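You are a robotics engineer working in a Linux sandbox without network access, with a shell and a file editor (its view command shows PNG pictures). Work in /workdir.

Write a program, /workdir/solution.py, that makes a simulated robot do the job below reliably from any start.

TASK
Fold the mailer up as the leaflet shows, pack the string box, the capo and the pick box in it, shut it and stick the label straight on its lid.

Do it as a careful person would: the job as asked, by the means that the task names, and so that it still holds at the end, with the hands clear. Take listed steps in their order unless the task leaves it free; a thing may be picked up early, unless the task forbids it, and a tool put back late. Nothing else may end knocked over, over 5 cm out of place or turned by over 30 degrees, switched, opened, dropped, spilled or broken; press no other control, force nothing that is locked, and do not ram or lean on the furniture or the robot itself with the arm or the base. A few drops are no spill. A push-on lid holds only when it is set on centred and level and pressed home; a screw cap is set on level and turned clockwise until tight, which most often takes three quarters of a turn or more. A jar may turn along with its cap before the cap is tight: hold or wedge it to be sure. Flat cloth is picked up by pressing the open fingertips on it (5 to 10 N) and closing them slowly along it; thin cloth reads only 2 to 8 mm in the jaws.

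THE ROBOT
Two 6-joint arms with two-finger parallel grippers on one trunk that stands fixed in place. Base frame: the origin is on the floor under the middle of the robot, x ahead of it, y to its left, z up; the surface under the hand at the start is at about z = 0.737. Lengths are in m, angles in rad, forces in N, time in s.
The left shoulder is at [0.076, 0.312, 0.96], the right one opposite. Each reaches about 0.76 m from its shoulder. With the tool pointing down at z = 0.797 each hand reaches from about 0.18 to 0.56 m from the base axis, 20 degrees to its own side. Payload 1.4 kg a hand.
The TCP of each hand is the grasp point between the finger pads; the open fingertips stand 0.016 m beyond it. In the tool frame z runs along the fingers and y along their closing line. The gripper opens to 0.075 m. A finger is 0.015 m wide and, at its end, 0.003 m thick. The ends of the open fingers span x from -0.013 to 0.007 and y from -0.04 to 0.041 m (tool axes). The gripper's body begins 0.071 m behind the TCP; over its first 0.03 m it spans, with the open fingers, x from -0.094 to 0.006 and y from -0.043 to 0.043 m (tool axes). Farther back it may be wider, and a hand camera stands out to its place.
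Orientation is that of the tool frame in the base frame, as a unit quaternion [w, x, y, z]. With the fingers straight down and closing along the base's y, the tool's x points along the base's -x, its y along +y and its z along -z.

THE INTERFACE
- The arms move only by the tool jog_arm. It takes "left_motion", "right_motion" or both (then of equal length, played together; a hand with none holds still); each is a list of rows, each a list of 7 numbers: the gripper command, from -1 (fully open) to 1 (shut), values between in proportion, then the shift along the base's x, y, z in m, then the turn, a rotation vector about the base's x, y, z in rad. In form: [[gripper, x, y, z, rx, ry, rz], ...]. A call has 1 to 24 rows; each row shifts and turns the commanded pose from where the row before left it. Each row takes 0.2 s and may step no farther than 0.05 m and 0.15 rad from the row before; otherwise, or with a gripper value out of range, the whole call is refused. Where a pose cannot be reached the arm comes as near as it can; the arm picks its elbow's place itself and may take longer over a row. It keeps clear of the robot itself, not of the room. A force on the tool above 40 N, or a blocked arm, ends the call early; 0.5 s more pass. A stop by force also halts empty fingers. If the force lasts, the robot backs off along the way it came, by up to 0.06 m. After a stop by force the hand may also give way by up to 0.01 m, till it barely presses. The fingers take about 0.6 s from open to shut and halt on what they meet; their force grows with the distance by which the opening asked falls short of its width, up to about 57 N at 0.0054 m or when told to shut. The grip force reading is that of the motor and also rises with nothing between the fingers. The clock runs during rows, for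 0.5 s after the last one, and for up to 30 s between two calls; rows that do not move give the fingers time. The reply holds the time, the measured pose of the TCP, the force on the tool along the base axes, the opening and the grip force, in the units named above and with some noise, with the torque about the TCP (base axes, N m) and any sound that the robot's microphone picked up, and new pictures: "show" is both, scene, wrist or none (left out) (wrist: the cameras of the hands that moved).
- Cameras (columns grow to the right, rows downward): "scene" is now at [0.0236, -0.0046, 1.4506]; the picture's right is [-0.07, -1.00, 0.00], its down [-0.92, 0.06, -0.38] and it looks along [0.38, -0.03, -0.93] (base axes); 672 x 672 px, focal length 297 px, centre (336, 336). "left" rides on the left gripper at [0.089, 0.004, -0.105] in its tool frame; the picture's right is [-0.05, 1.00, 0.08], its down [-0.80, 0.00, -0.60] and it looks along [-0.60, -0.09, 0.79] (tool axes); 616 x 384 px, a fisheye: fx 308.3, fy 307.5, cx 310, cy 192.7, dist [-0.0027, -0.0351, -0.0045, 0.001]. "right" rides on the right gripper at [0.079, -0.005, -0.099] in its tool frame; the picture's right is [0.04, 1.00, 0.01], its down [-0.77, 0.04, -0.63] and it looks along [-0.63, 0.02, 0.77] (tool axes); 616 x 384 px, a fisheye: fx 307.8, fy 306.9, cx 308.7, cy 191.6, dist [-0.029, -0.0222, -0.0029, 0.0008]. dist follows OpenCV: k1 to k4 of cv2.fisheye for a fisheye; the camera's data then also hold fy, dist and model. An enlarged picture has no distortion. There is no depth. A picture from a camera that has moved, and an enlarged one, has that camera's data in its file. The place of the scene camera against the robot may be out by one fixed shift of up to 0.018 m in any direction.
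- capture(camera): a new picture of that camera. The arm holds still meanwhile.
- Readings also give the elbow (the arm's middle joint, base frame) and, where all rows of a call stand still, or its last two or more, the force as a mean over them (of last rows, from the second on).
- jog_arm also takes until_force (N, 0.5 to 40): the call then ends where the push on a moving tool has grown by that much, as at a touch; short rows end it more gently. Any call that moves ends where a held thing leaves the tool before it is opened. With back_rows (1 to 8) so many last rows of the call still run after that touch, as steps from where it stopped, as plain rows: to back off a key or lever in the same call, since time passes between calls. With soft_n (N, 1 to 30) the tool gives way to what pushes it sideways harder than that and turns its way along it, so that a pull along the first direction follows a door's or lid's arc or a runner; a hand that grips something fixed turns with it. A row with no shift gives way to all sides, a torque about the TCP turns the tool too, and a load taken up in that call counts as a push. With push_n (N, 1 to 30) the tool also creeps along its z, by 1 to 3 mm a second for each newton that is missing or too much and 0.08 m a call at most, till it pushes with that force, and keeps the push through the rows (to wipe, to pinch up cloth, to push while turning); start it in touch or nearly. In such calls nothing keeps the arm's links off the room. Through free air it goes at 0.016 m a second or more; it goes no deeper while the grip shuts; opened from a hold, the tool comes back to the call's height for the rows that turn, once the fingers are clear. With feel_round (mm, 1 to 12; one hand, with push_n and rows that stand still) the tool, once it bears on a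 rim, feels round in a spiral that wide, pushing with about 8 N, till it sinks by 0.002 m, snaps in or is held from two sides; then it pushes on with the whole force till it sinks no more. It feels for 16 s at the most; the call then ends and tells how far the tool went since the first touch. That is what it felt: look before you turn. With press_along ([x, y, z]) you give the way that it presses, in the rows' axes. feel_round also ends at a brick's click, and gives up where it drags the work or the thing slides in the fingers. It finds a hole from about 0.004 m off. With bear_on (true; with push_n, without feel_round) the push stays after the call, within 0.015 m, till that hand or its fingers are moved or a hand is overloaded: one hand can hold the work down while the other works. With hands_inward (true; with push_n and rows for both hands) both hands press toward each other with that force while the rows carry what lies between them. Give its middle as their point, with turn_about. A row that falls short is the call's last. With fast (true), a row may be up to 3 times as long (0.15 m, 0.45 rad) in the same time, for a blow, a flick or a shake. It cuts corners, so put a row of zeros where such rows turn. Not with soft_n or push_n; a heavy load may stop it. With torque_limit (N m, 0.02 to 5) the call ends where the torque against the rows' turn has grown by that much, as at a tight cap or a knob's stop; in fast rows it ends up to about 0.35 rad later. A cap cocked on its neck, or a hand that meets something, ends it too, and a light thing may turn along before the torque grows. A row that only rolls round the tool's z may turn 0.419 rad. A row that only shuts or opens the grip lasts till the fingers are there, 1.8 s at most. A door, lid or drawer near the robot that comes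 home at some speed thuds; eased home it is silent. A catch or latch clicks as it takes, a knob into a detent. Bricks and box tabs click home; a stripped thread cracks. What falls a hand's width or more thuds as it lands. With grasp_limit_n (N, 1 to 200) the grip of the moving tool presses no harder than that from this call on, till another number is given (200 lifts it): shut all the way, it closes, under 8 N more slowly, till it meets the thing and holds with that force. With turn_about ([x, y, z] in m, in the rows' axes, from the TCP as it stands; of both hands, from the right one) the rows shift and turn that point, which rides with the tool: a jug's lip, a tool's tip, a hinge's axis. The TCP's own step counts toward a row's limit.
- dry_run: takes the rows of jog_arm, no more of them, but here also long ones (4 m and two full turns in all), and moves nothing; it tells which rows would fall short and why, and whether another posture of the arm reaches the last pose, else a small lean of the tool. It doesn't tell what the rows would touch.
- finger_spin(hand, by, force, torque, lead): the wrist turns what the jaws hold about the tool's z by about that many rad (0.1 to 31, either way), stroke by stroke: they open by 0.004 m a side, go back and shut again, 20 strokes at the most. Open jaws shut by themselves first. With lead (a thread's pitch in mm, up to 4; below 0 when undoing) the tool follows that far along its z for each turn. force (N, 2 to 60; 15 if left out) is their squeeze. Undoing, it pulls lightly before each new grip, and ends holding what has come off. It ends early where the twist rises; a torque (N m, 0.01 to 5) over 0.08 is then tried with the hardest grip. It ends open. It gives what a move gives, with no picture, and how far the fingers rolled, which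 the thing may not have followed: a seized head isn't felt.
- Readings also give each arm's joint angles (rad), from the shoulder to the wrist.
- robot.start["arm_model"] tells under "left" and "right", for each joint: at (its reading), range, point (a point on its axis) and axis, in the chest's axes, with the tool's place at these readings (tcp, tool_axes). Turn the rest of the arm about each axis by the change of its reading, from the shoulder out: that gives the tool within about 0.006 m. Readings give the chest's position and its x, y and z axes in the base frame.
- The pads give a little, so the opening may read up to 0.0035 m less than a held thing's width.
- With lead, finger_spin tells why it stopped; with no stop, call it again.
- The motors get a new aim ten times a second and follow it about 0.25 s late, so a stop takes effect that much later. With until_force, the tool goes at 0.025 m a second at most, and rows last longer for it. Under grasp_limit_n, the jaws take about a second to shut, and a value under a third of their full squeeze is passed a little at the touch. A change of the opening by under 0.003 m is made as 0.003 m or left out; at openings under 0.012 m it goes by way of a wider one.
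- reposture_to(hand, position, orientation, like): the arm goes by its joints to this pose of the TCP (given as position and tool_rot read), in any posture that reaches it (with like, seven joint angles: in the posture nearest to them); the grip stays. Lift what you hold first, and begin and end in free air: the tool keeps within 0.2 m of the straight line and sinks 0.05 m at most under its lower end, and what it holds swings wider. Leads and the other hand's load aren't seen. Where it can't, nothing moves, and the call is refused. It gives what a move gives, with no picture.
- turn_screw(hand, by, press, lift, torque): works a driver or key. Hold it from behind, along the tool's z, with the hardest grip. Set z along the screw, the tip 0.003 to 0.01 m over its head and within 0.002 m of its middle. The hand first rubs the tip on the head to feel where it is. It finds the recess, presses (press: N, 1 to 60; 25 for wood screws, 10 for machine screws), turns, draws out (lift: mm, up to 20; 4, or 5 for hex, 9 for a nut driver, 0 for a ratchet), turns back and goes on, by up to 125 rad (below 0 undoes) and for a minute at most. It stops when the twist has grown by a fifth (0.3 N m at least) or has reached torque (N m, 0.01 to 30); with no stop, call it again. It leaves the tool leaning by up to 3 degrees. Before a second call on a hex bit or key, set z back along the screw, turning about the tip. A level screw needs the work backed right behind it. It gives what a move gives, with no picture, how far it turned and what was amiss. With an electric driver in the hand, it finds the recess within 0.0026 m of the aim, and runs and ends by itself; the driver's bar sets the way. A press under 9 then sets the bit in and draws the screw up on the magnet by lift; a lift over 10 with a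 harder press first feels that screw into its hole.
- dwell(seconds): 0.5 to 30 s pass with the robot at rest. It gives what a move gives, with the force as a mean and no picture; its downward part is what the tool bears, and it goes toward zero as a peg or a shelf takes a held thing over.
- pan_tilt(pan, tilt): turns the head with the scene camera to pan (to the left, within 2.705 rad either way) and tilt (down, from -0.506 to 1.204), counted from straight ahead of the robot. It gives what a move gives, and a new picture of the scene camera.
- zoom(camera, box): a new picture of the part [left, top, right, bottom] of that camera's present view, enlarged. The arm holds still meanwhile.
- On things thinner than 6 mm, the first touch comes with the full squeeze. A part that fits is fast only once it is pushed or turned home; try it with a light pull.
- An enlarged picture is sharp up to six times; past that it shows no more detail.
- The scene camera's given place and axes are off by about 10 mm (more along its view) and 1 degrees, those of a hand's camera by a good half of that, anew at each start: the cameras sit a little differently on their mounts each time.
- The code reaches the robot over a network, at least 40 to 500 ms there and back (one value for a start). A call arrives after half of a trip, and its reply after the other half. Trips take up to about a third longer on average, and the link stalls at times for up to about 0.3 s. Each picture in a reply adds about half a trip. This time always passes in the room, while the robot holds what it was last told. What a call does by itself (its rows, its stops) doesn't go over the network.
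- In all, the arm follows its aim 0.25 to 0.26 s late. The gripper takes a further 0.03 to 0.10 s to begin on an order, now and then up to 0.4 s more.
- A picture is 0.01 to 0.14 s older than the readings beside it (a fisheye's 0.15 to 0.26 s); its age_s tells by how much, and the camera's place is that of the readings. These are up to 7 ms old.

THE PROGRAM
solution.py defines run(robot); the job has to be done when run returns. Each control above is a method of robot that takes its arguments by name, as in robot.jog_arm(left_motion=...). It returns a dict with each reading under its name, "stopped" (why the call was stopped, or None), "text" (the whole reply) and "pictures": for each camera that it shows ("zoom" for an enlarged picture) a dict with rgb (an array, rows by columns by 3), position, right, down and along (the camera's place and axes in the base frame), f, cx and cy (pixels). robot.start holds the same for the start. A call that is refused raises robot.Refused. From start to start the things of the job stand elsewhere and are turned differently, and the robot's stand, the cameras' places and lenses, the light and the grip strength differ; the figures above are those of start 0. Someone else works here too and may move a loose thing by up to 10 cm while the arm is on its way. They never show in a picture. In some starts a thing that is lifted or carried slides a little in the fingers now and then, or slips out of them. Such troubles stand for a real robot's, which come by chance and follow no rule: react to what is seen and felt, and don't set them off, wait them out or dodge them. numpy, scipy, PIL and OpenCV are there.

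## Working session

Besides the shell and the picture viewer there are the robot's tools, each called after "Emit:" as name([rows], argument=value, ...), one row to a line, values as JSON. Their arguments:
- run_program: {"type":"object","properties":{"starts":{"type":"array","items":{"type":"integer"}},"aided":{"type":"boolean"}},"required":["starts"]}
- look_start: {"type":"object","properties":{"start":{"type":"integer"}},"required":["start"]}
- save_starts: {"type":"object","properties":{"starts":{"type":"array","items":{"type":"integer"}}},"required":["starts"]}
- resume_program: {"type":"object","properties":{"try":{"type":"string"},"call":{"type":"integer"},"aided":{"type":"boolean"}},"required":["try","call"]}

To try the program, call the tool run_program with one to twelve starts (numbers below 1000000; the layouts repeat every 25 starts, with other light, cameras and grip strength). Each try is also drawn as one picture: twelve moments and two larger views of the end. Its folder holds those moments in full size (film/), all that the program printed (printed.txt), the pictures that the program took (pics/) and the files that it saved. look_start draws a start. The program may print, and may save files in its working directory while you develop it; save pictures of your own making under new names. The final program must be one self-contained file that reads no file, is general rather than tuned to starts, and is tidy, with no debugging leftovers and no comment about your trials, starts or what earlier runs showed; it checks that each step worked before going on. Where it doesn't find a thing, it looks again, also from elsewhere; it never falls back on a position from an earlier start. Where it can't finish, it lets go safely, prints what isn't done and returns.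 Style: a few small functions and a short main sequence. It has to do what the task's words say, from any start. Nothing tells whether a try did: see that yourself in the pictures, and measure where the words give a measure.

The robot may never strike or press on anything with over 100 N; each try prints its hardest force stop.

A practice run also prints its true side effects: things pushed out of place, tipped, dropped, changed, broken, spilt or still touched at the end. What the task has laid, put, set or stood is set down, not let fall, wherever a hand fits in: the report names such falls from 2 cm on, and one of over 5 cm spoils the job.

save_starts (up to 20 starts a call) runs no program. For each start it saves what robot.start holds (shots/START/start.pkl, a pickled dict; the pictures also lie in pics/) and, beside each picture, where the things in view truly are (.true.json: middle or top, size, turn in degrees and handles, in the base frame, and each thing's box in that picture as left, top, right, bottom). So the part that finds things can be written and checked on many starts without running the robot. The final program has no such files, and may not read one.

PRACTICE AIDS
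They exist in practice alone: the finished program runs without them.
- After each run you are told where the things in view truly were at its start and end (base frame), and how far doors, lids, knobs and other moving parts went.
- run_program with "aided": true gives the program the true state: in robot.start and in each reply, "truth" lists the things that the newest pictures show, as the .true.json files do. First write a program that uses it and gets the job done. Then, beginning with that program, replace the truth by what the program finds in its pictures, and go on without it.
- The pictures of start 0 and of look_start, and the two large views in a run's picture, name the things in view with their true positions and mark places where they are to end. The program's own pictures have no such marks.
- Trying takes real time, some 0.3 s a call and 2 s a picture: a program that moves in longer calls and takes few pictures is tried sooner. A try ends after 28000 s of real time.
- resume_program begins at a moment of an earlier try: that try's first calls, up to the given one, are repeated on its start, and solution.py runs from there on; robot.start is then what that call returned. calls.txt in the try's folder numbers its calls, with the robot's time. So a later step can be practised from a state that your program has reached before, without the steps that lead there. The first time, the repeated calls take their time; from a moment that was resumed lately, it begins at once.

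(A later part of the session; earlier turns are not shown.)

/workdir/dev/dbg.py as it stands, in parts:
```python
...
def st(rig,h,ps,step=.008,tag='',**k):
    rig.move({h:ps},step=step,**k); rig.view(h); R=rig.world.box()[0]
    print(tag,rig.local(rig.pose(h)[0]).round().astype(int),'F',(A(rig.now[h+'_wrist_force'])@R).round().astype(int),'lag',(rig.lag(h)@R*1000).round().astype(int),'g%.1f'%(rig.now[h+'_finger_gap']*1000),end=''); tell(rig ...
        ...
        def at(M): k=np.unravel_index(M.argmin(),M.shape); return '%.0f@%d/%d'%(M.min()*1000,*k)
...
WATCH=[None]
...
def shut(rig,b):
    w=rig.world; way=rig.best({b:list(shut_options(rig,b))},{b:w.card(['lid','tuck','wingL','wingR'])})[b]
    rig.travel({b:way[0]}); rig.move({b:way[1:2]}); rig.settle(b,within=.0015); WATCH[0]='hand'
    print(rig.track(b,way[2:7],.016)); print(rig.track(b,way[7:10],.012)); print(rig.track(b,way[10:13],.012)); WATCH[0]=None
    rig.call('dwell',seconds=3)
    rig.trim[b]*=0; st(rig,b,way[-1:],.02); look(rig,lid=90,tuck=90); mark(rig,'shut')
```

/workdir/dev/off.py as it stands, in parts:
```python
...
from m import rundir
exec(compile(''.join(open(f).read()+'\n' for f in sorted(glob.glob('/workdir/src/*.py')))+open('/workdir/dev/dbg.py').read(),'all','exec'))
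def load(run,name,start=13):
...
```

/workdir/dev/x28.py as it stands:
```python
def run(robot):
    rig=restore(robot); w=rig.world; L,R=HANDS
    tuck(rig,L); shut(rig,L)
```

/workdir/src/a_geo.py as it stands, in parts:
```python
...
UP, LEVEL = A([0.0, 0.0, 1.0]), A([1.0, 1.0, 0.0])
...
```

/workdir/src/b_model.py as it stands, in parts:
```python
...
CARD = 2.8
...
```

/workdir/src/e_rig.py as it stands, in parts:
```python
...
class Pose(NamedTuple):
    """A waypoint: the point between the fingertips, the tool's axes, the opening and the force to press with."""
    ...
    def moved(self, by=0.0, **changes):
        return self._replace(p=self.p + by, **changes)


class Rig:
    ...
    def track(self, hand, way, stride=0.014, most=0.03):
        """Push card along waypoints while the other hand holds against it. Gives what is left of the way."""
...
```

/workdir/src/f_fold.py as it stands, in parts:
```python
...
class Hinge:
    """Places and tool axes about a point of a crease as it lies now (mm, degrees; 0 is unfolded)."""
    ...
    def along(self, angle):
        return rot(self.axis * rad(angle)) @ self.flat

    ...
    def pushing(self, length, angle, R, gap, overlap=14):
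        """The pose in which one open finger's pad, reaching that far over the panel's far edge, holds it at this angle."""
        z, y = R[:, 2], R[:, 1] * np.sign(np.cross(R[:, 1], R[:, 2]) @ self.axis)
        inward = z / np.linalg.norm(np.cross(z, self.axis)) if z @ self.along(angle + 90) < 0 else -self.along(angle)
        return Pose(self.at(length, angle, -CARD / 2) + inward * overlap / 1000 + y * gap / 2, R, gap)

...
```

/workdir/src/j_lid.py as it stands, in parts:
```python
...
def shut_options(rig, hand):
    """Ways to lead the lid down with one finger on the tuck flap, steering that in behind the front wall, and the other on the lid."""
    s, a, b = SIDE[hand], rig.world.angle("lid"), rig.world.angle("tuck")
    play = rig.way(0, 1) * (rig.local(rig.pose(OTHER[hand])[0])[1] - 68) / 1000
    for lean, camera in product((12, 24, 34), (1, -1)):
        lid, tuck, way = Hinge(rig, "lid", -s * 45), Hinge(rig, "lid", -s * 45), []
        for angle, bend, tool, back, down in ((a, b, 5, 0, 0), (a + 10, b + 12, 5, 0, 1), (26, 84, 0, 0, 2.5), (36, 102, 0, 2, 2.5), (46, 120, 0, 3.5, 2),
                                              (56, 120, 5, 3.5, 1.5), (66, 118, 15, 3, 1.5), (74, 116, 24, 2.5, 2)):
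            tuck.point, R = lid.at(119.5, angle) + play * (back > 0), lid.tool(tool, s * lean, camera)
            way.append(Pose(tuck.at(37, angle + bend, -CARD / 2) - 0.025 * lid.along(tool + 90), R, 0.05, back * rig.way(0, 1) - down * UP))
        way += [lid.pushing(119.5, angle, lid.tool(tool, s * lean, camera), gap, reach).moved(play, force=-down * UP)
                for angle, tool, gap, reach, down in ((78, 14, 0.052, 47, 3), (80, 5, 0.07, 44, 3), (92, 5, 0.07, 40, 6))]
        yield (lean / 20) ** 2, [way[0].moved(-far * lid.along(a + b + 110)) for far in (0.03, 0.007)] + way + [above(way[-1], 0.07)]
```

Emit:
resume_program(try="080_start13", call=414, aided=true)

```text
start 13: the program ran to its end; ended at 726 s after 59 calls; force stops 0; side effects: pa mailer lid is still touched; picture: runs/088_start13/film.png
truly, at the start (base frame, m): mailer middle [0.399, 0.083, 0.751], turned -89.0 degrees; string box middle [0.335, 0.376, 0.764], turned -79.0 degrees; mailer inside top [0.403, 0.083, 0.753], turned -89.0 degrees; capo middle [0.419, 0.398, 0.765], turned -76.0 degrees; pick box middle [0.491, 0.401, 0.765], turned -145.0 degrees; label middle [0.572, -0.274, 0.825], turned -74.0 degrees; mailer right front ear middle [0.313, -0.04, 0.751], turned to -0.0 degrees (shut 90.0, open 0.0); mailer left inner wall middle [0.397, 0.27, 0.751], turned to 0.0 degrees (shut 90.0, open 0.0); mailer left wall top middle [0.398, 0.24, 0.751], turned to 0.0 degrees (shut 90.0, open 0.0); mailer front wall middle [0.31, 0.082, 0.751], turned to 0.0 degrees (shut 90.0, open 0.0); mailer left front ear middle [0.31, 0.204, 0.751], turned to -0.0 degrees (shut 90.0, open 0.0); mailer left outer wall middle [0.398, 0.209, 0.751], turned to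 0.0 degrees (shut 90.0, open 0.0); spares tray middle [0.419, 0.398, 0.755], turned -76.0 degrees; mailer right outer wall middle [0.4, -0.043, 0.751], turned to 0.0 degrees (shut 90.0, open 0.0); mailer right wall top middle [0.401, -0.074, 0.751], turned to 0.0 degrees (shut 90.0, open 0.0); mailer right inner wall middle [0.401, -0.104, 0.751], turned to 0.0 degrees (shut 90.0, open 0.0)
truly, at the end (base frame, m): mailer middle [0.374, 0.028, 0.751], turned -91.0 degrees; string box middle [0.378, -0.027, 0.762], turned 179.0 degrees; mailer inside top [0.378, 0.028, 0.753], turned -91.0 degrees; capo middle [0.372, 0.038, 0.764], turned -176.0 degrees; pick box middle [0.356, 0.094, 0.763], turned 179.0 degrees; mailer tuck flap middle [0.357, 0.029, 0.911], turned to 68.3 degrees (shut 90.0, open 0.0); mailer lid middle [0.407, 0.028, 0.86], turned to 25.2 degrees (shut 90.0, open 0.0); mailer back wall middle [0.435, 0.027, 0.779], turned to 91.4 degrees (shut 90.0, open 0.0); mailer right lid wing middle [0.387, -0.062, 0.852], turned to 82.8 degrees (shut 90.0, open 0.0); mailer right back ear middle [0.406, -0.067, 0.777], turned to 89.6 degrees (shut 90.0, open 0.0); mailer right wall top middle [0.372, -0.067, 0.807], turned to 82.2 degrees (shut 90.0, open 0.0); mailer right inner wall middle [0.372, -0.063, 0.78], turned to 96.9 degrees (shut 90.0, open 0.0); mailer front wall middle [0.312, 0.029, 0.778], turned to 89.5 degrees (shut 90.0, open 0.0); mailer right outer wall middle [0.372, -0.07, 0.779], turned to 89.5 degrees (shut 90.0, open 0.0); mailer right front ear middle [0.338, -0.066, 0.778], turned to 89.5 degrees (shut 90.0, open 0.0); mailer left lid wing middle [0.39, 0.117, 0.852], turned to 84.6 degrees (shut 90.0, open 0.0)
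truly, parts that move: mailer right front ear turns from 90 (shut) to 0 (open) degrees: -0 at the start, -0 to 89.5 on the way, 89.5 at the end; mailer left inner wall turns from 90 (shut) to 0 (open) degrees: 0 at the start, 0 to 90.3 on the way, 90.3 at the end; mailer left wall top turns from 90 (shut) to 0 (open) degrees: 0 at the start, 0 to 90.1 on the way, 90.1 at the end; mailer front wall turns from 90 (shut) to 0 (open) degrees: 0 at the start, 0 to 89.5 on the way, 89.5 at the end; mailer left front ear turns from 90 (shut) to 0 (open) degrees: -0 at the start, -0 to 89.5 on the way, 89.5 at the end; mailer left outer wall turns from 90 (shut) to 0 (open) degrees: 0 at the start, 0 to 89.5 on the way, 89.5 at the end; mailer right outer wall turns from 90 (shut) to 0 (open) degrees: 0 at the start, 0 to 89.5 on the way, 89.5 at the end; mailer right wall top turns from 90 (shut) to 0 (open) degrees: 0 at the start, 0 to 82.2 on the way, 82.2 at the end
ck 423 t 680.2
  plan cost 2.9 room 19 0.0s l d2.9 [ 45  57 230] tilt 34@-174 cam@177
[ 44  39 198] e [ 1  0 -1] F [-1  0  0] trim [-4 -4  5] d [0 0]  428   lid=11
[ 44  28 192] e [ 1 -2 -2] F [0 2 1] trim [-3 -6  3] d [0 0]  430   lid=16
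[ 44  16 182] e [ 1  1 -1] F [ 0 -1  2] trim [-3 -5  2] d [0 0]  432   back=91 lid=20 tuck=55
[ 44   6 170] e [ 1  3 -1] F [0 0 3] trim [-2 -2  1] d [0 0]  434   lid=25 tuck=64
[ 44  -4 157] e [ 1  6 -1] F [0 1 3] trim [-1  3  1] d [0 0]  436   lid=31 tuck=68
[ 44  -8 144] e [1 6 0] F [-1 -2  5] trim [0 8 0] d [0 0]  438   lid=36 tuck=79 wingR=85
[ 44  -9 132] e [ 1  3 -2] F [ 1 -2  4] trim [ 0 10 -1] d [-2 -1]  440   lid=40 tuck=94
[ 44  -8 120] e [-1  1 -1] F [-2 -6  5] trim [-1 11 -2] d [-3 -1]  442  box [414  28 751 -86   0] lid=44 tuck=108 wingL=87 wingR=87
[ 48   7 110] e [ -6 -14  -5] F [ 0 -2  3] trim [-5 -1 -6] d [-5 -3]  444   lid=27 tuck=130 wingL=85 wingR=83
[ 45  16 110] e [ -4 -25  -5] F [1 0 4] trim [ -9 -21 -10] d [-3 -8]  446  box [406  30 752 -85   1] bearR=90 lid=19 tuck=125
[ 45   4 108] e [ -3 -19  -3] F [2 3 2] trim [ -8 -27 -10] d [-3 -9]  448  box [403  32 751 -85   0] lid=21
0.020486865174449163
[ 49   9 103] e [ -1 -13 -11] F [-1 -1  5] trim [ -7 -26 -13] d [0 0]  450   lid=26
[ 50  10 103] e [ -3 -14 -13] F [-1 -1  7] trim [ -6 -25 -16] d [0 0]  452  box [403  30 751 -85   0] 
  ! 453 stopped in row 1 (left hand): the held thing left the tool; the commanded pose is now the measured one ['stopped in r..opped in row 1 (left hand): the held thing left the tool; the commanded pose is now the measured one']
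[ 52  22 107] e [ -4 -26 -19] F [ 0 -1  3] trim [ -3 -21 -15] d [0 1]  455  box [404  27 752 -84   1] lid=19 tuck=117
[ 54  16 105] e [ -6 -19 -17] F [2 0 8] trim [ -5 -23 -18] d [0 1]  457   lid=23 tuck=116
[ 54  16 104] e [ -6 -19 -16] F [-1 -2 11] trim [ -6 -23 -18] d [0 1]  459   lid=26
[ 53  17 104] e [ -5 -20 -15] F [-1 -3 10] trim [ -6 -23 -18] d [0 1]  461   back=90
0.049542381744511324
[ 55   8 101] e [ -7 -20 -20] F [-1 -1 10] trim [ -7 -22 -19] d [0 1]  463   lid=28
[ 54   9 100] e [ -6 -20 -20] F [ 0 -3 11] trim [ -7 -22 -20] d [0 0]  465   
[ 55   9 100] e [ -7 -20 -20] F [-2 -2 13] trim [ -7 -21 -20] d [0 0]  467   
[ 55   9 100] e [ -7 -20 -20] F [-1 -2 11] trim [ -7 -21 -20] d [0 0]  469   
0.06948743611391694
 [ 45 -40 118] F [0 0 0] lag [ 3 -2  5] g70.1  472  box [374  28 751 -91   0] back=91 lid=25 tuck=68
  473   
      seen 0.19 [386.8  32.1 751.2] -80.1
mark shut 473 t 725.3
```

```bash
cd /workdir && head -8 runs/088_start13/printed.txt; python3 - <<'E'
s=open('src/j_lid.py').read()
a=s.index('    for lean, camera in product((12, 24, 34), (1, -1)):'); b=s.index('        yield (lean / 20) ** 2, [way[0].moved(-far')
s=s[:a]+'''    for lean, camera in product((0, 12, 24, 34), (1, -1)):
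        lid, tuck, way = Hinge(rig, "lid", -s * 45), Hinge(rig, "lid", -s * 45), []
        for angle, bend, tool, gap, back, down in (
                (a, b, 10, 0.05, 0, 0), (a + 12, b + 8, 10, 0.05, 0, 1), (30, 78, 10, 0.05, 0, 2.5), (41, 100, 16, 0.046, 2, 2.5),
                (49, 118, 22, 0.039, 3, 2), (57, 119, 28, 0.039, 3, 1.5), (66, 118, 36, 0.039, 3, 1.5), (74, 116, 42, 0.039, 2.5, 2)):
            tuck.point, R = lid.at(119.5, angle) + play * (back > 0), lid.tool(tool, s * lean, camera)
            way.append(Pose(tuck.at(38, angle + bend, -CARD / 2) - gap / 2 * lid.along(tool + 90), R, gap, back * rig.way(0, 1) - down * UP))
        way += [lid.pushing(119.5, angle, lid.tool(tool, s * lean, camera), gap, reach).moved(play, force=-down * UP)
                for angle, tool, gap, reach, down in ((78, 26, 0.042, 34, 2), (80, 12, 0.06, 32, 2), (92, 8, 0.06, 30, 5))]
'''+s[b:]
open('src/j_lid.py','w').write(s)
E
sed -i 's/tuck(rig,L); //' dev/x28.py
./mo x28 088 tuck
```

```text
  plan cost 8.3 room 19 0.0s l d7.0 [-25  62 250] tilt 43@171 cam@8
pinch [-21  56 199] F [0 0 0] lag [-4 -1  3] g2.2  417  box [413  32 751 -86   0] back=90 front=89 innerL=90 innerR=97 lid=5 outerR=90 topR=82 tuck=-13 wingL=85 wingR=83
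twist [-20  47 180] F [-1 -2  1] lag [-5  2  0] g2.2  420  box [415  32 757 -87   6] fearR=90 topL=90 tuck=82
  421   
  423  box [415  30 751 -87   0] tuck=46
      seen 0.84 [410.7  26.3 751.2] -88.1
mark tuck 423 t 680.2
  plan cost 2.9 room 19 0.0s l d2.9 [ 45  57 230] tilt 34@-174 cam@177
resume 088_start13 call 423
  plan cost 4.5 room 19 0.0s l d2.9 [ 45  56 233] tilt 35@-166 cam@174
mock calls 41 t 23.499999999999996
```

Emit:
resume_program(try="088_start13", call=423, aided=true)

```text
start 13: the program ran to its end; ended at 732 s after 60 calls; force stops 0; side effects: none; picture: runs/089_start13/film.png
truly, at the start (base frame, m): mailer middle [0.399, 0.083, 0.751], turned -89.0 degrees; string box middle [0.335, 0.376, 0.764], turned -79.0 degrees; mailer inside top [0.403, 0.083, 0.753], turned -89.0 degrees; capo middle [0.419, 0.398, 0.765], turned -76.0 degrees; pick box middle [0.491, 0.401, 0.765], turned -145.0 degrees; label middle [0.572, -0.274, 0.825], turned -74.0 degrees; mailer right front ear middle [0.313, -0.04, 0.751], turned to -0.0 degrees (shut 90.0, open 0.0); mailer left inner wall middle [0.397, 0.27, 0.751], turned to 0.0 degrees (shut 90.0, open 0.0); mailer left wall top middle [0.398, 0.24, 0.751], turned to 0.0 degrees (shut 90.0, open 0.0); mailer front wall middle [0.31, 0.082, 0.751], turned to 0.0 degrees (shut 90.0, open 0.0); mailer left front ear middle [0.31, 0.204, 0.751], turned to -0.0 degrees (shut 90.0, open 0.0); mailer left outer wall middle [0.398, 0.209, 0.751], turned to 0.0 degrees (shut 90.0, open 0.0); spares tray middle [0.419, 0.398, 0.755], turned -76.0 degrees; mailer right outer wall middle [0.4, -0.043, 0.751], turned to 0.0 degrees (shut 90.0, open 0.0); mailer right wall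 top middle [0.401, -0.074, 0.751], turned to 0.0 degrees (shut 90.0, open 0.0); mailer right inner wall middle [0.401, -0.104, 0.751], turned to 0.0 degrees (shut 90.0, open 0.0)
truly, at the end (base frame, m): mailer middle [0.399, 0.023, 0.751], turned -86.0 degrees; pick box middle [0.371, 0.088, 0.763], turned -176.0 degrees; label middle [0.572, -0.274, 0.825], turned -74.0 degrees; mailer back wall middle [0.46, 0.028, 0.779], turned to 91.2 degrees (shut 90.0, open 0.0); mailer tuck flap middle [0.342, 0.018, 0.813], turned to 100.4 degrees (shut 90.0, open 0.0); mailer lid middle [0.401, 0.023, 0.821], turned to 74.0 degrees (shut 90.0, open 0.0); mailer right lid wing middle [0.401, -0.065, 0.802], turned to 88.4 degrees (shut 90.0, open 0.0); mailer right wall top middle [0.406, -0.072, 0.807], turned to 82.1 degrees (shut 90.0, open 0.0); mailer right inner wall middle [0.406, -0.068, 0.78], turned to 97.0 degrees (shut 90.0, open 0.0); mailer front wall middle [0.337, 0.018, 0.778], turned to 89.3 degrees (shut 90.0, open 0.0); mailer right outer wall middle [0.407, -0.075, 0.779], turned to 89.5 degrees (shut 90.0, open 0.0); mailer left lid wing middle [0.388, 0.11, 0.802], turned to 87.7 degrees (shut 90.0, open 0.0); mailer left wall top middle [0.392, 0.118, 0.806], turned to 90.1 degrees (shut 90.0, open 0.0); mailer left inner wall middle [0.392, 0.114, 0.779], turned to 90.2 degrees (shut 90.0, open 0.0); mailer left outer wall middle [0.391, 0.121, 0.779], turned to 89.5 degrees (shut 90.0, open 0.0); mailer left front ear middle [0.357, 0.115, 0.778], turned to 89.5 degrees (shut 90.0, open 0.0)
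truly, parts that move: mailer right front ear turns from 90 (shut) to 0 (open) degrees: -0 at the start, -0 to 89.5 on the way, 89.5 at the end; mailer left inner wall turns from 90 (shut) to 0 (open) degrees: 0 at the start, 0 to 90.3 on the way, 90.2 at the end; mailer left wall top turns from 90 (shut) to 0 (open) degrees: 0 at the start, 0 to 90.1 on the way, 90.1 at the end; mailer front wall turns from 90 (shut) to 0 (open) degrees: 0 at the start, 0 to 89.5 on the way, 89.3 at the end; mailer left front ear turns from 90 (shut) to 0 (open) degrees: -0 at the start, -0 to 89.5 on the way, 89.5 at the end; mailer left outer wall turns from 90 (shut) to 0 (open) degrees: 0 at the start, 0 to 89.5 on the way, 89.5 at the end; mailer right outer wall turns from 90 (shut) to 0 (open) degrees: 0 at the start, 0 to 89.5 on the way, 89.5 at the end; mailer right wall top turns from 90 (shut) to 0 (open) degrees: 0 at the start, 0 to 82.1 on the way, 82.1 at the end
0 bearL=90 front=89 innerL=90 innerR=97 lid=10 outerR=90 topR=82 tuck=49 wingR=83
[ 43  28 195] e [ 2 -2  0] F [-1 -1  0] trim [-3 -3  2] d [0 0]  433   lid=15
[ 45  18 188] e [ 0 -2  1] F [0 2 2] trim [-2 -5  3] d [0 0]  435   back=91 lid=19
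[ 45   8 180] e [ 0  0 -2] F [0 3 2] trim [-2 -6  2] d [0 0]  437   lid=24 tuck=55 wingL=85
[ 44  -3 167] e [1 4 1] F [0 2 2] trim [-2 -3  3] d [0 0]  439   lid=30 tuck=63
[ 44 -14 153] e [1 6 3] F [-1 -1  4] trim [-1  2  5] d [0 0]  441   lid=36 tuck=66 wingR=85
[ 43 -18 142] e [2 7 2] F [-1 -2  3] trim [0 8 6] d [-1  0]  443   lid=40 tuck=75
[ 45 -20 129] e [-1  5  1] F [ 0 -3  5] trim [ 0 12  7] d [-2  1]  445   lid=46 tuck=86 wingL=87 wingR=87
[ 49 -16 119] e [-7  0 -2] F [ 1 -3  4] trim [-6 12  5] d [-3  4]  447  box [418  25 751 -83   0] lid=49 tuck=106
[ 47  -5 113] e [-5 -8 -7] F [ 3 -1  2] trim [-10   5   0] d [-4  3]  449   lid=41 tuck=132
[ 45   1 114] e [ -4 -14  -7] F [ 1 -2  2] trim [-13  -7  -6] d [-3  3]  451   lid=39 wingL=85
[ 40  -2 112] e [  1 -12  -6] F [ 1 -1  1] trim [-12 -16 -11] d [-3  3]  453  box [418  29 751 -84   0] fearR=90
[ 38  -7 109] e [ 3 -7 -3] F [1 1 3] trim [-10 -22 -13] d [-3  3]  455  box [417  32 751 -83   0] lid=42
0.008153975619998569
[ 44 -19 100] e [ 4 -5 -4] F [0 1 0] trim [ -6 -25 -15] d [0 0]  457   lid=49 topL=90 tuck=130 wingL=88
[ 45 -23  93] e [ 3 -3 -2] F [-2  0  3] trim [ -4 -25 -15] d [0 0]  459   lid=54
[ 46 -28  84] e [ 2 -1  1] F [-1  0  3] trim [ -2 -26 -15] d [0 0]  461   lid=61 tuck=127
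[ 48 -36  73] e [0 4 2] F [-1  1  3] trim [ -2 -23 -14] d [0 0]  463  box [413  29 751 -84   0] lid=70 tuck=125
[ 49 -38  67] e [ 0  4 -1] F [-3 -1  5] trim [ -2 -20 -14] d [0 0]  465   lid=75
0.004147081995439602
[ 52 -42  63] e [-3  1  4] F [-3 -1  6] trim [ -4 -19 -11] d [1 2]  467  box [412  27 751 -84   0] lid=79 tuck=114
[ 54 -50  67] e [-5 -1  1] F [-1 -1  3] trim [ -9 -19 -10] d [0 2]  469  box [399  23 751 -85   0] lid=74 tuck=104
[ 54 -51  67] e [-5 -3 -6] F [-1 -1  7] trim [-13 -22 -15] d [0 2]  471   tuck=102
[ 54 -51  67] e [-5 -4 -8] F [-4 -2 14] trim [-14 -20 -17] d [1 2]  473   
[ 53 -50  67] e [-5 -4 -8] F [-2 -1 11] trim [-14 -19 -19] d [0 2]  475   
[ 53 -49  67] e [-5 -5 -8] F [-2 -2 11] trim [-14 -18 -19] d [0 2]  477   
[ 54 -49  66] e [-5 -6 -7] F [-3 -2 11] trim [-14 -18 -20] d [0 2]  479   tuck=104
0.01712150307405665
 [ 54 -59 121] F [1 0 0] lag [-6  0  1] g60.2  482   tuck=100
  483   
      seen 0.79 [394.9  19.1 751.2] -86.6
mark shut 483 t 731.7
```

```bash
cd /workdir && python3 - <<'E'
s=open('src/j_lid.py').read()
s=s.replace("((78, 26, 0.042, 34, 2), (80, 12, 0.06, 32, 2), (92, 8, 0.06, 30, 5))","((74, 12, 0.042, 34, 1.5), (75, 10, 0.07, 34, 1.5), (92, 8, 0.07, 32, 4))")
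open('src/j_lid.py','w').write(s)
s=open('dev/dbg.py').read()
s=s.replace("print(rig.track(b,way[2:7],.016));","WATCH[0]=None; print(rig.track(b,way[2:7],.016)); WATCH[0]='hand'; HOOK(rig);")+"def HOOK(rig): pass\n"
open('dev/dbg.py','w').write(s)
E
cat >> dev/x28.py <<'E'
def HOOK(rig):
    g=rig.goal['left']; st(rig,'left',[g.moved(gap=.018)],wait=18); st(rig,'left',[g],wait=2)
E
./mo x28 088 tuck
```

```text
resume 088_start13 call 423
  plan cost 4.5 room 19 0.0s l d2.9 [ 45  56 233] tilt 35@-166 cam@174
mock calls 39 t 30.499999999999993
```

Emit:
resume_program(try="088_start13", call=423, aided=true)

```text
start 13: the program ran to its end; ended at 756 s after 79 calls; force stops 0; side effects: none; picture: runs/090_start13/film.png
truly, at the start (base frame, m): mailer middle [0.399, 0.083, 0.751], turned -89.0 degrees; string box middle [0.335, 0.376, 0.764], turned -79.0 degrees; mailer inside top [0.403, 0.083, 0.753], turned -89.0 degrees; capo middle [0.419, 0.398, 0.765], turned -76.0 degrees; pick box middle [0.491, 0.401, 0.765], turned -145.0 degrees; label middle [0.572, -0.274, 0.825], turned -74.0 degrees; mailer right front ear middle [0.313, -0.04, 0.751], turned to -0.0 degrees (shut 90.0, open 0.0); mailer left inner wall middle [0.397, 0.27, 0.751], turned to 0.0 degrees (shut 90.0, open 0.0); mailer left wall top middle [0.398, 0.24, 0.751], turned to 0.0 degrees (shut 90.0, open 0.0); mailer front wall middle [0.31, 0.082, 0.751], turned to 0.0 degrees (shut 90.0, open 0.0); mailer left front ear middle [0.31, 0.204, 0.751], turned to -0.0 degrees (shut 90.0, open 0.0); mailer left outer wall middle [0.398, 0.209, 0.751], turned to 0.0 degrees (shut 90.0, open 0.0); spares tray middle [0.419, 0.398, 0.755], turned -76.0 degrees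; mailer right outer wall middle [0.4, -0.043, 0.751], turned to 0.0 degrees (shut 90.0, open 0.0); mailer right wall top middle [0.401, -0.074, 0.751], turned to 0.0 degrees (shut 90.0, open 0.0); mailer right inner wall middle [0.401, -0.104, 0.751], turned to 0.0 degrees (shut 90.0, open 0.0)
truly, at the end (base frame, m): mailer middle [0.38, 0.028, 0.751], turned -89.0 degrees; string box middle [0.386, -0.028, 0.762], turned -179.0 degrees; capo middle [0.379, 0.039, 0.764], turned -174.0 degrees; pick box middle [0.359, 0.095, 0.763], turned -180.0 degrees; label middle [0.572, -0.274, 0.825], turned -74.0 degrees; mailer tuck flap middle [0.331, 0.027, 0.859], turned to 93.8 degrees (shut 90.0, open 0.0); mailer lid middle [0.392, 0.028, 0.843], turned to 51.2 degrees (shut 90.0, open 0.0); mailer back wall middle [0.44, 0.029, 0.779], turned to 91.3 degrees (shut 90.0, open 0.0); mailer right lid wing middle [0.38, -0.06, 0.828], turned to 87.6 degrees (shut 90.0, open 0.0); mailer right wall top middle [0.381, -0.067, 0.807], turned to 82.2 degrees (shut 90.0, open 0.0); mailer front wall middle [0.318, 0.027, 0.778], turned to 89.2 degrees (shut 90.0, open 0.0); mailer right inner wall middle [0.381, -0.064, 0.78], turned to 97.0 degrees (shut 90.0, open 0.0); mailer right outer wall middle [0.381, -0.071, 0.779], turned to 89.5 degrees (shut 90.0, open 0.0); mailer left lid wing middle [0.377, 0.116, 0.828], turned to 87.6 degrees (shut 90.0, open 0.0); mailer left wall top middle [0.378, 0.123, 0.806], turned to 90.1 degrees (shut 90.0, open 0.0); mailer left inner wall middle [0.378, 0.12, 0.779], turned to 90.2 degrees (shut 90.0, open 0.0)
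truly, parts that move: mailer right front ear turns from 90 (shut) to 0 (open) degrees: -0 at the start, -0 to 89.5 on the way, 89.5 at the end; mailer left inner wall turns from 90 (shut) to 0 (open) degrees: 0 at the start, 0 to 90.3 on the way, 90.2 at the end; mailer left wall top turns from 90 (shut) to 0 (open) degrees: 0 at the start, 0 to 90.1 on the way, 90.1 at the end; mailer front wall turns from 90 (shut) to 0 (open) degrees: 0 at the start, 0 to 89.5 on the way, 89.2 at the end; mailer left front ear turns from 90 (shut) to 0 (open) degrees: -0 at the start, -0 to -0 on the way, -0 at the end; mailer left outer wall turns from 90 (shut) to 0 (open) degrees: 0 at the start, 0 to 0 on the way, 0 at the end; mailer right outer wall turns from 90 (shut) to 0 (open) degrees: 0 at the start, 0 to 89.5 on the way, 89.5 at the end; mailer right wall top turns from 90 (shut) to 0 (open) degrees: 0 at the start, 0 to 82.2 on the way, 82.2 at the end
trim [  0 -24 -13] d [0 0]  455  box [407  27 751 -85   0] lid=46
[ 51 -29  93] e [-2  1 -5] F [-1  1  2] trim [ -1 -23 -17] d [0 0]  457  box [404  26 751 -85   0] lid=50 wingL=88
[ 51 -32  87] e [-2  1 -5] F [1 0 4] trim [ -2 -22 -20] d [0 0]  459   lid=55 wingR=88
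  ! 460 stopped in row 1 (left hand): the held thing left the tool; the commanded pose is now the measured one ['stopped in r..opped in row 1 (left hand): the held thing left the tool; the commanded pose is now the measured one']
  ! 461 stopped in row 1 (left hand): the held thing left the tool; the commanded pose is now the measured one ['stopped in r..opped in row 1 (left hand): the held thing left the tool; the commanded pose is now the measured one']
[ 53 -21  88] e [ -4 -11 -13] F [1 0 1] trim [ -3  -9 -10] d [-1  1]  464  box [405  24 751 -84   0] lid=52 tuck=137
[ 53 -25  87] e [ -4  -7 -11] F [2 1 3] trim [ -6 -15 -19] d [-1  1]  466   
[ 52 -27  85] e [-3 -5 -9] F [1 0 3] trim [ -8 -17 -24] d [-1  1]  468  box [403  26 751 -84   0] lid=54
[ 51 -27  81] e [-3 -5 -6] F [-1 -1  5] trim [ -8 -17 -23] d [-1  0]  470   lid=57
[ 52 -29  78] e [-3 -4 -6] F [2 1 4] trim [ -9 -17 -23] d [-1  0]  472   lid=59
[ 52 -31  72] e [-3 -3 -4] F [1 1 4] trim [-10 -17 -23] d [0 1]  474   lid=65
[ 52 -33  67] e [-3 -1 -1] F [1 1 4] trim [-11 -16 -23] d [-1  1]  476   lid=70 tuck=139
0.003720896650998422
[ 50 -39  68] e [ 0 -1  5] F [-1 -4  7] trim [-11 -17 -18] d [2 2]  478   lid=73 tuck=137
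[ 50 -37  77] e [ 1 -3 -1] F [-2 -2  6] trim [-10 -19 -19] d [1 1]  480   lid=67
[ 50 -51  69] e [1 3 8] F [0 1 3] trim [ -9 -17 -13] d [2 1]  482  box [395  25 751 -86   0] lid=71 tuck=104
[ 50 -56  68] e [ 2 -1  4] F [0 3 4] trim [ -8 -17 -10] d [2 2]  484  box [391  25 751 -87   0] lid=73
[ 49 -57  67] e [ 2 -2 -5] F [-3  0  8] trim [ -6 -19 -14] d [2 2]  486   
[ 52 -56  63] e [ 0 -4 -6] F [-2  1 10] trim [ -6 -22 -18] d [2 2]  488   lid=78
[ 54 -55  59] e [-2 -6 -6] F [-5  0 14] trim [ -6 -22 -19] d [2 2]  490   front=88 lid=81 tuck=108
[ 54 -54  59] e [-3 -7 -7] F [-5 -1 15] trim [ -7 -22 -20] d [2 2]  492   
[ 54 -54  59] e [-2 -7 -7] F [-5 -1 15] trim [ -7 -21 -20] d [2 2]  494   
[ 54 -54  58] e [-3 -7 -7] F [-6 -1 15] trim [ -7 -21 -20] d [2 2]  496   
[ 54 -54  58] e [-3 -7 -7] F [-6 -1 15] trim [ -7 -21 -20] d [2 2]  498   
0.010217957565027249
 [ 43 -70 114] F [1 0 0] lag [5 5 8] g70.1  501  box [380  28 751 -89   0] lid=51 tuck=94
  502   
      seen 0.51 [413.3  21.5 751.2] -94.1
mark shut 502 t 755.7
```

```bash
cd /workdir && head -8 runs/090_start13/printed.txt | cut -c1-200; python3 - <<'E'
s=open('src/j_lid.py').read()
s=s.replace("((74, 12, 0.042, 34, 1.5), (75, 10, 0.07, 34, 1.5), (92, 8, 0.07, 32, 4))","((75, 12, 0.044, 40, 1.5), (77, -8, 0.06, 42, 1.5), (91, -8, 0.06, 42, 4))")
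s=s.replace("(57, 119, 28, 0.039, 3, 1.5), (66, 118, 36, 0.039, 3, 1.5), (74, 116, 42, 0.039, 2.5, 2)","(57, 119, 26, 0.039, 2, 2), (66, 118, 30, 0.039, 1.5, 2), (75, 116, 32, 0.039, 1.5, 2)").replace("(49, 118, 22, 0.039, 3, 2)","(49, 116, 22, 0.039, 2.3, 2.3)")
open('src/j_lid.py','w').write(s)
s=open('dev/dbg.py').read()
s=s.replace("print(rig.track(b,way[10:13],.012));","rig.trim[b]*=.5; print(rig.track(b,way[10:13],.012));")
open('dev/dbg.py','w').write(s)
E
./mo x28 088 tuck
```

```text
  plan cost 3.9 room 19 0.0s l d2.9 [ 45  56 233] tilt 35@-166 cam@174
0.004655230551274029
  ! 444 stopped in row 4 (left hand): the held thing left the tool; the commanded pose is now the measured one ['stopped in r..opped in row 4 (left hand): the held thing left the tool; the commanded p
 [ 44  -3 115] F [0 0 3] lag [ -6  -3 -11] g16.6  447  box [414  30 751 -84   0] back=91 front=90 innerR=97 lid=40 outerR=90 topL=90 topR=82 tuck=159 wingL=86 wingR=86
 [ 44  -4 114] F [ 0 -1  1] lag [ -6  -1 -10] g39.0  449   fearR=90 lid=34 tuck=134
[ 46  -7 106] e [  2 -17  -9] F [0 0 2] trim [  2 -14  -7] d [0 0]  451   lid=39 tuck=135
[ 48 -12 102] e [  0 -12  -5] F [0 2 2] trim [  2 -23 -11] d [0 0]  453   lid=42
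[ 51 -23  99] e [-2 -1 -2] F [0 2 2] trim [  0 -24 -13] d [0 0]  455  box [407  27 751 -85   0] lid=46
resume 088_start13 call 423
  plan cost 4.1 room 19 0.0s l d2.9 [ 45  56 233] tilt 35@-166 cam@174
mock calls 38 t 29.8
```

Emit:
resume_program(try="088_start13", call=423, aided=true)

```text
start 13: the program ran to its end; ended at 740 s after 62 calls; force stops 0; side effects: none; picture: runs/091_start13/film.png
truly, at the start (base frame, m): mailer middle [0.399, 0.083, 0.751], turned -89.0 degrees; string box middle [0.335, 0.376, 0.764], turned -79.0 degrees; mailer inside top [0.403, 0.083, 0.753], turned -89.0 degrees; capo middle [0.419, 0.398, 0.765], turned -76.0 degrees; pick box middle [0.491, 0.401, 0.765], turned -145.0 degrees; label middle [0.572, -0.274, 0.825], turned -74.0 degrees; mailer right front ear middle [0.313, -0.04, 0.751], turned to -0.0 degrees (shut 90.0, open 0.0); mailer left inner wall middle [0.397, 0.27, 0.751], turned to 0.0 degrees (shut 90.0, open 0.0); mailer left wall top middle [0.398, 0.24, 0.751], turned to 0.0 degrees (shut 90.0, open 0.0); mailer front wall middle [0.31, 0.082, 0.751], turned to 0.0 degrees (shut 90.0, open 0.0); mailer left front ear middle [0.31, 0.204, 0.751], turned to -0.0 degrees (shut 90.0, open 0.0); mailer left outer wall middle [0.398, 0.209, 0.751], turned to 0.0 degrees (shut 90.0, open 0.0); spares tray middle [0.419, 0.398, 0.755], turned -76.0 degrees; mailer right outer wall middle [0.4, -0.043, 0.751], turned to 0.0 degrees (shut 90.0, open 0.0); mailer right wall top middle [0.401, -0.074, 0.751], turned to 0.0 degrees (shut 90.0, open 0.0); mailer right inner wall middle [0.401, -0.104, 0.751], turned to 0.0 degrees (shut 90.0, open 0.0)
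truly, at the end (base frame, m): mailer inside top [0.409, 0.021, 0.753], turned -86.0 degrees; label middle [0.572, -0.274, 0.825], turned -74.0 degrees; mailer back wall middle [0.465, 0.025, 0.779], turned to 91.4 degrees (shut 90.0, open 0.0); mailer lid middle [0.405, 0.021, 0.804], turned to 90.9 degrees (shut 90.0, open 0.0); mailer right lid wing middle [0.411, -0.066, 0.783], turned to 88.9 degrees (shut 90.0, open 0.0); mailer right inner wall middle [0.412, -0.07, 0.78], turned to 97.0 degrees (shut 90.0, open 0.0); mailer right outer wall middle [0.412, -0.077, 0.779], turned to 89.5 degrees (shut 90.0, open 0.0); mailer right wall top middle [0.412, -0.074, 0.807], turned to 82.1 degrees (shut 90.0, open 0.0); mailer tuck flap middle [0.348, 0.017, 0.777], turned to 94.0 degrees (shut 90.0, open 0.0); mailer front wall middle [0.343, 0.016, 0.778], turned to 89.3 degrees (shut 90.0, open 0.0); mailer left lid wing middle [0.398, 0.108, 0.783], turned to 87.8 degrees (shut 90.0, open 0.0); mailer left inner wall middle [0.398, 0.113, 0.779], turned to 90.2 degrees (shut 90.0, open 0.0); mailer left wall top middle [0.398, 0.116, 0.806], turned to 90.1 degrees (shut 90.0, open 0.0); mailer left outer wall middle [0.397, 0.119, 0.779], turned to 89.5 degrees (shut 90.0, open 0.0); mailer left front ear middle [0.363, 0.113, 0.778], turned to 89.5 degrees (shut 90.0, open 0.0); label feeder middle [0.608, -0.264, 0.787], turned -74.0 degrees
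truly, parts that move: mailer right front ear turns from 90 (shut) to 0 (open) degrees: -0 at the start, -0 to 89.5 on the way, 89.5 at the end; mailer left inner wall turns from 90 (shut) to 0 (open) degrees: 0 at the start, 0 to 90.3 on the way, 90.2 at the end; mailer left wall top turns from 90 (shut) to 0 (open) degrees: 0 at the start, 0 to 90.1 on the way, 90.1 at the end; mailer front wall turns from 90 (shut) to 0 (open) degrees: 0 at the start, 0 to 89.5 on the way, 89.3 at the end; mailer left front ear turns from 90 (shut) to 0 (open) degrees: -0 at the start, -0 to 89.5 on the way, 89.5 at the end; mailer left outer wall turns from 90 (shut) to 0 (open) degrees: 0 at the start, 0 to 89.5 on the way, 89.5 at the end; mailer right outer wall turns from 90 (shut) to 0 (open) degrees: 0 at the start, 0 to 89.5 on the way, 89.5 at the end; mailer right wall top turns from 90 (shut) to 0 (open) degrees: 0 at the start, 0 to 82.1 on the way, 82.1 at the end
  plan cost 3.5 room 19 0.0s l d2.9 [ 45  56 233] tilt 35@-166 cam@174
0.005210991557018014
 [ 48   0 116] F [ 1 -1  4] lag [-20  -2 -12] g17.0  439  box [416  26 751 -84   0] back=91 bearL=90 front=89 innerR=97 lid=42 outerR=90 topR=82 tuck=158 wingL=86 wingR=86
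 [ 46   2 116] F [ 0 -1  2] lag [-18  -5 -12] g39.0  441   fearR=90 lid=33 tuck=133 wingR=84
[ 46   4 109] e [  2 -26 -13] F [1 0 1] trim [ -7 -11  -7] d [0 0]  443   topL=90
[ 47  -7 105] e [  1 -15  -9] F [0 1 3] trim [ -7 -23 -14] d [0 0]  445  box [410  25 751 -84   0] lid=37
[ 48 -16 101] e [ 0 -6 -5] F [-1  1  4] trim [ -6 -24 -16] d [0 0]  447  box [404  24 751 -85   0] lid=40 wingR=86
[ 49 -18  99] e [ 0 -5 -7] F [0 0 4] trim [ -5 -24 -18] d [0 0]  449   lid=42
[ 49 -18  93] e [-1 -6 -4] F [-1  1  3] trim [ -5 -24 -18] d [0 0]  451   lid=46 tuck=137
[ 50 -20  89] e [-1 -6 -5] F [-2  0  5] trim [ -5 -24 -18] d [0 0]  453   lid=49
[ 50 -21  85] e [-2 -5 -6] F [-2  1  5] trim [ -5 -23 -19] d [0 0]  455   lid=53 wingR=88
[ 51 -23  79] e [-2 -5 -4] F [-3 -2  5] trim [ -6 -23 -19] d [0 0]  457   lid=58 tuck=140
[ 51 -25  73] e [-3 -3 -4] F [0 1 4] trim [ -7 -22 -19] d [0 0]  459   lid=64
[ 52 -29  64] e [-3 -1 -1] F [-1  1  5] trim [ -9 -22 -19] d [0 0]  461   lid=74
[ 51 -28  64] e [-3 -1 -3] F [0 0 5] trim [-10 -21 -19] d [0 0]  463   
[ 50 -27  64] e [-1 -3 -3] F [-1 -1  5] trim [-10 -21 -19] d [0 0]  465   
[ 50 -27  64] e [-1 -2 -3] F [0 0 4] trim [-10 -20 -19] d [0 0]  467   
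[ 50 -27  64] e [-1 -2 -3] F [0 0 5] trim [-10 -20 -20] d [0 0]  469   
0.003783443885504007
[ 53 -24  76] e [-4 -9 -5] F [-1  0  3] trim [ -8 -17 -13] d [0 1]  471  box [408  22 751 -85   0] lid=66 tuck=136
[ 52 -37  74] e [-3  1  3] F [0 0 2] trim [-11 -16 -11] d [0 1]  473  box [405  21 751 -86   0] lid=73 tuck=109
[ 52 -36  82] e [-3 -4 -4] F [-2 -2  6] trim [-14 -19 -14] d [0 1]  475   lid=70 tuck=105
[ 52 -40  76] e [-3 -1 -4] F [-3 -1  9] trim [-16 -19 -16] d [0 1]  477   lid=75 tuck=101
[ 51 -39  72] e [-2 -2 -6] F [-1 -2 11] trim [-15 -18 -18] d [0 2]  479   lid=79 tuck=99
[ 52 -42  61] e [-3  0  2] F [-2 -1  8] trim [-18 -18 -16] d [0 2]  481   lid=91 tuck=95 wingL=88
0.0030883314294930498
 [ 52 -42 128] F [-1  0  0] lag [-4 -3  4] g59.5  484   
  485   
      seen 0.84 [400.6  17.7 751.2] -86.9
mark shut 485 t 739.3
```

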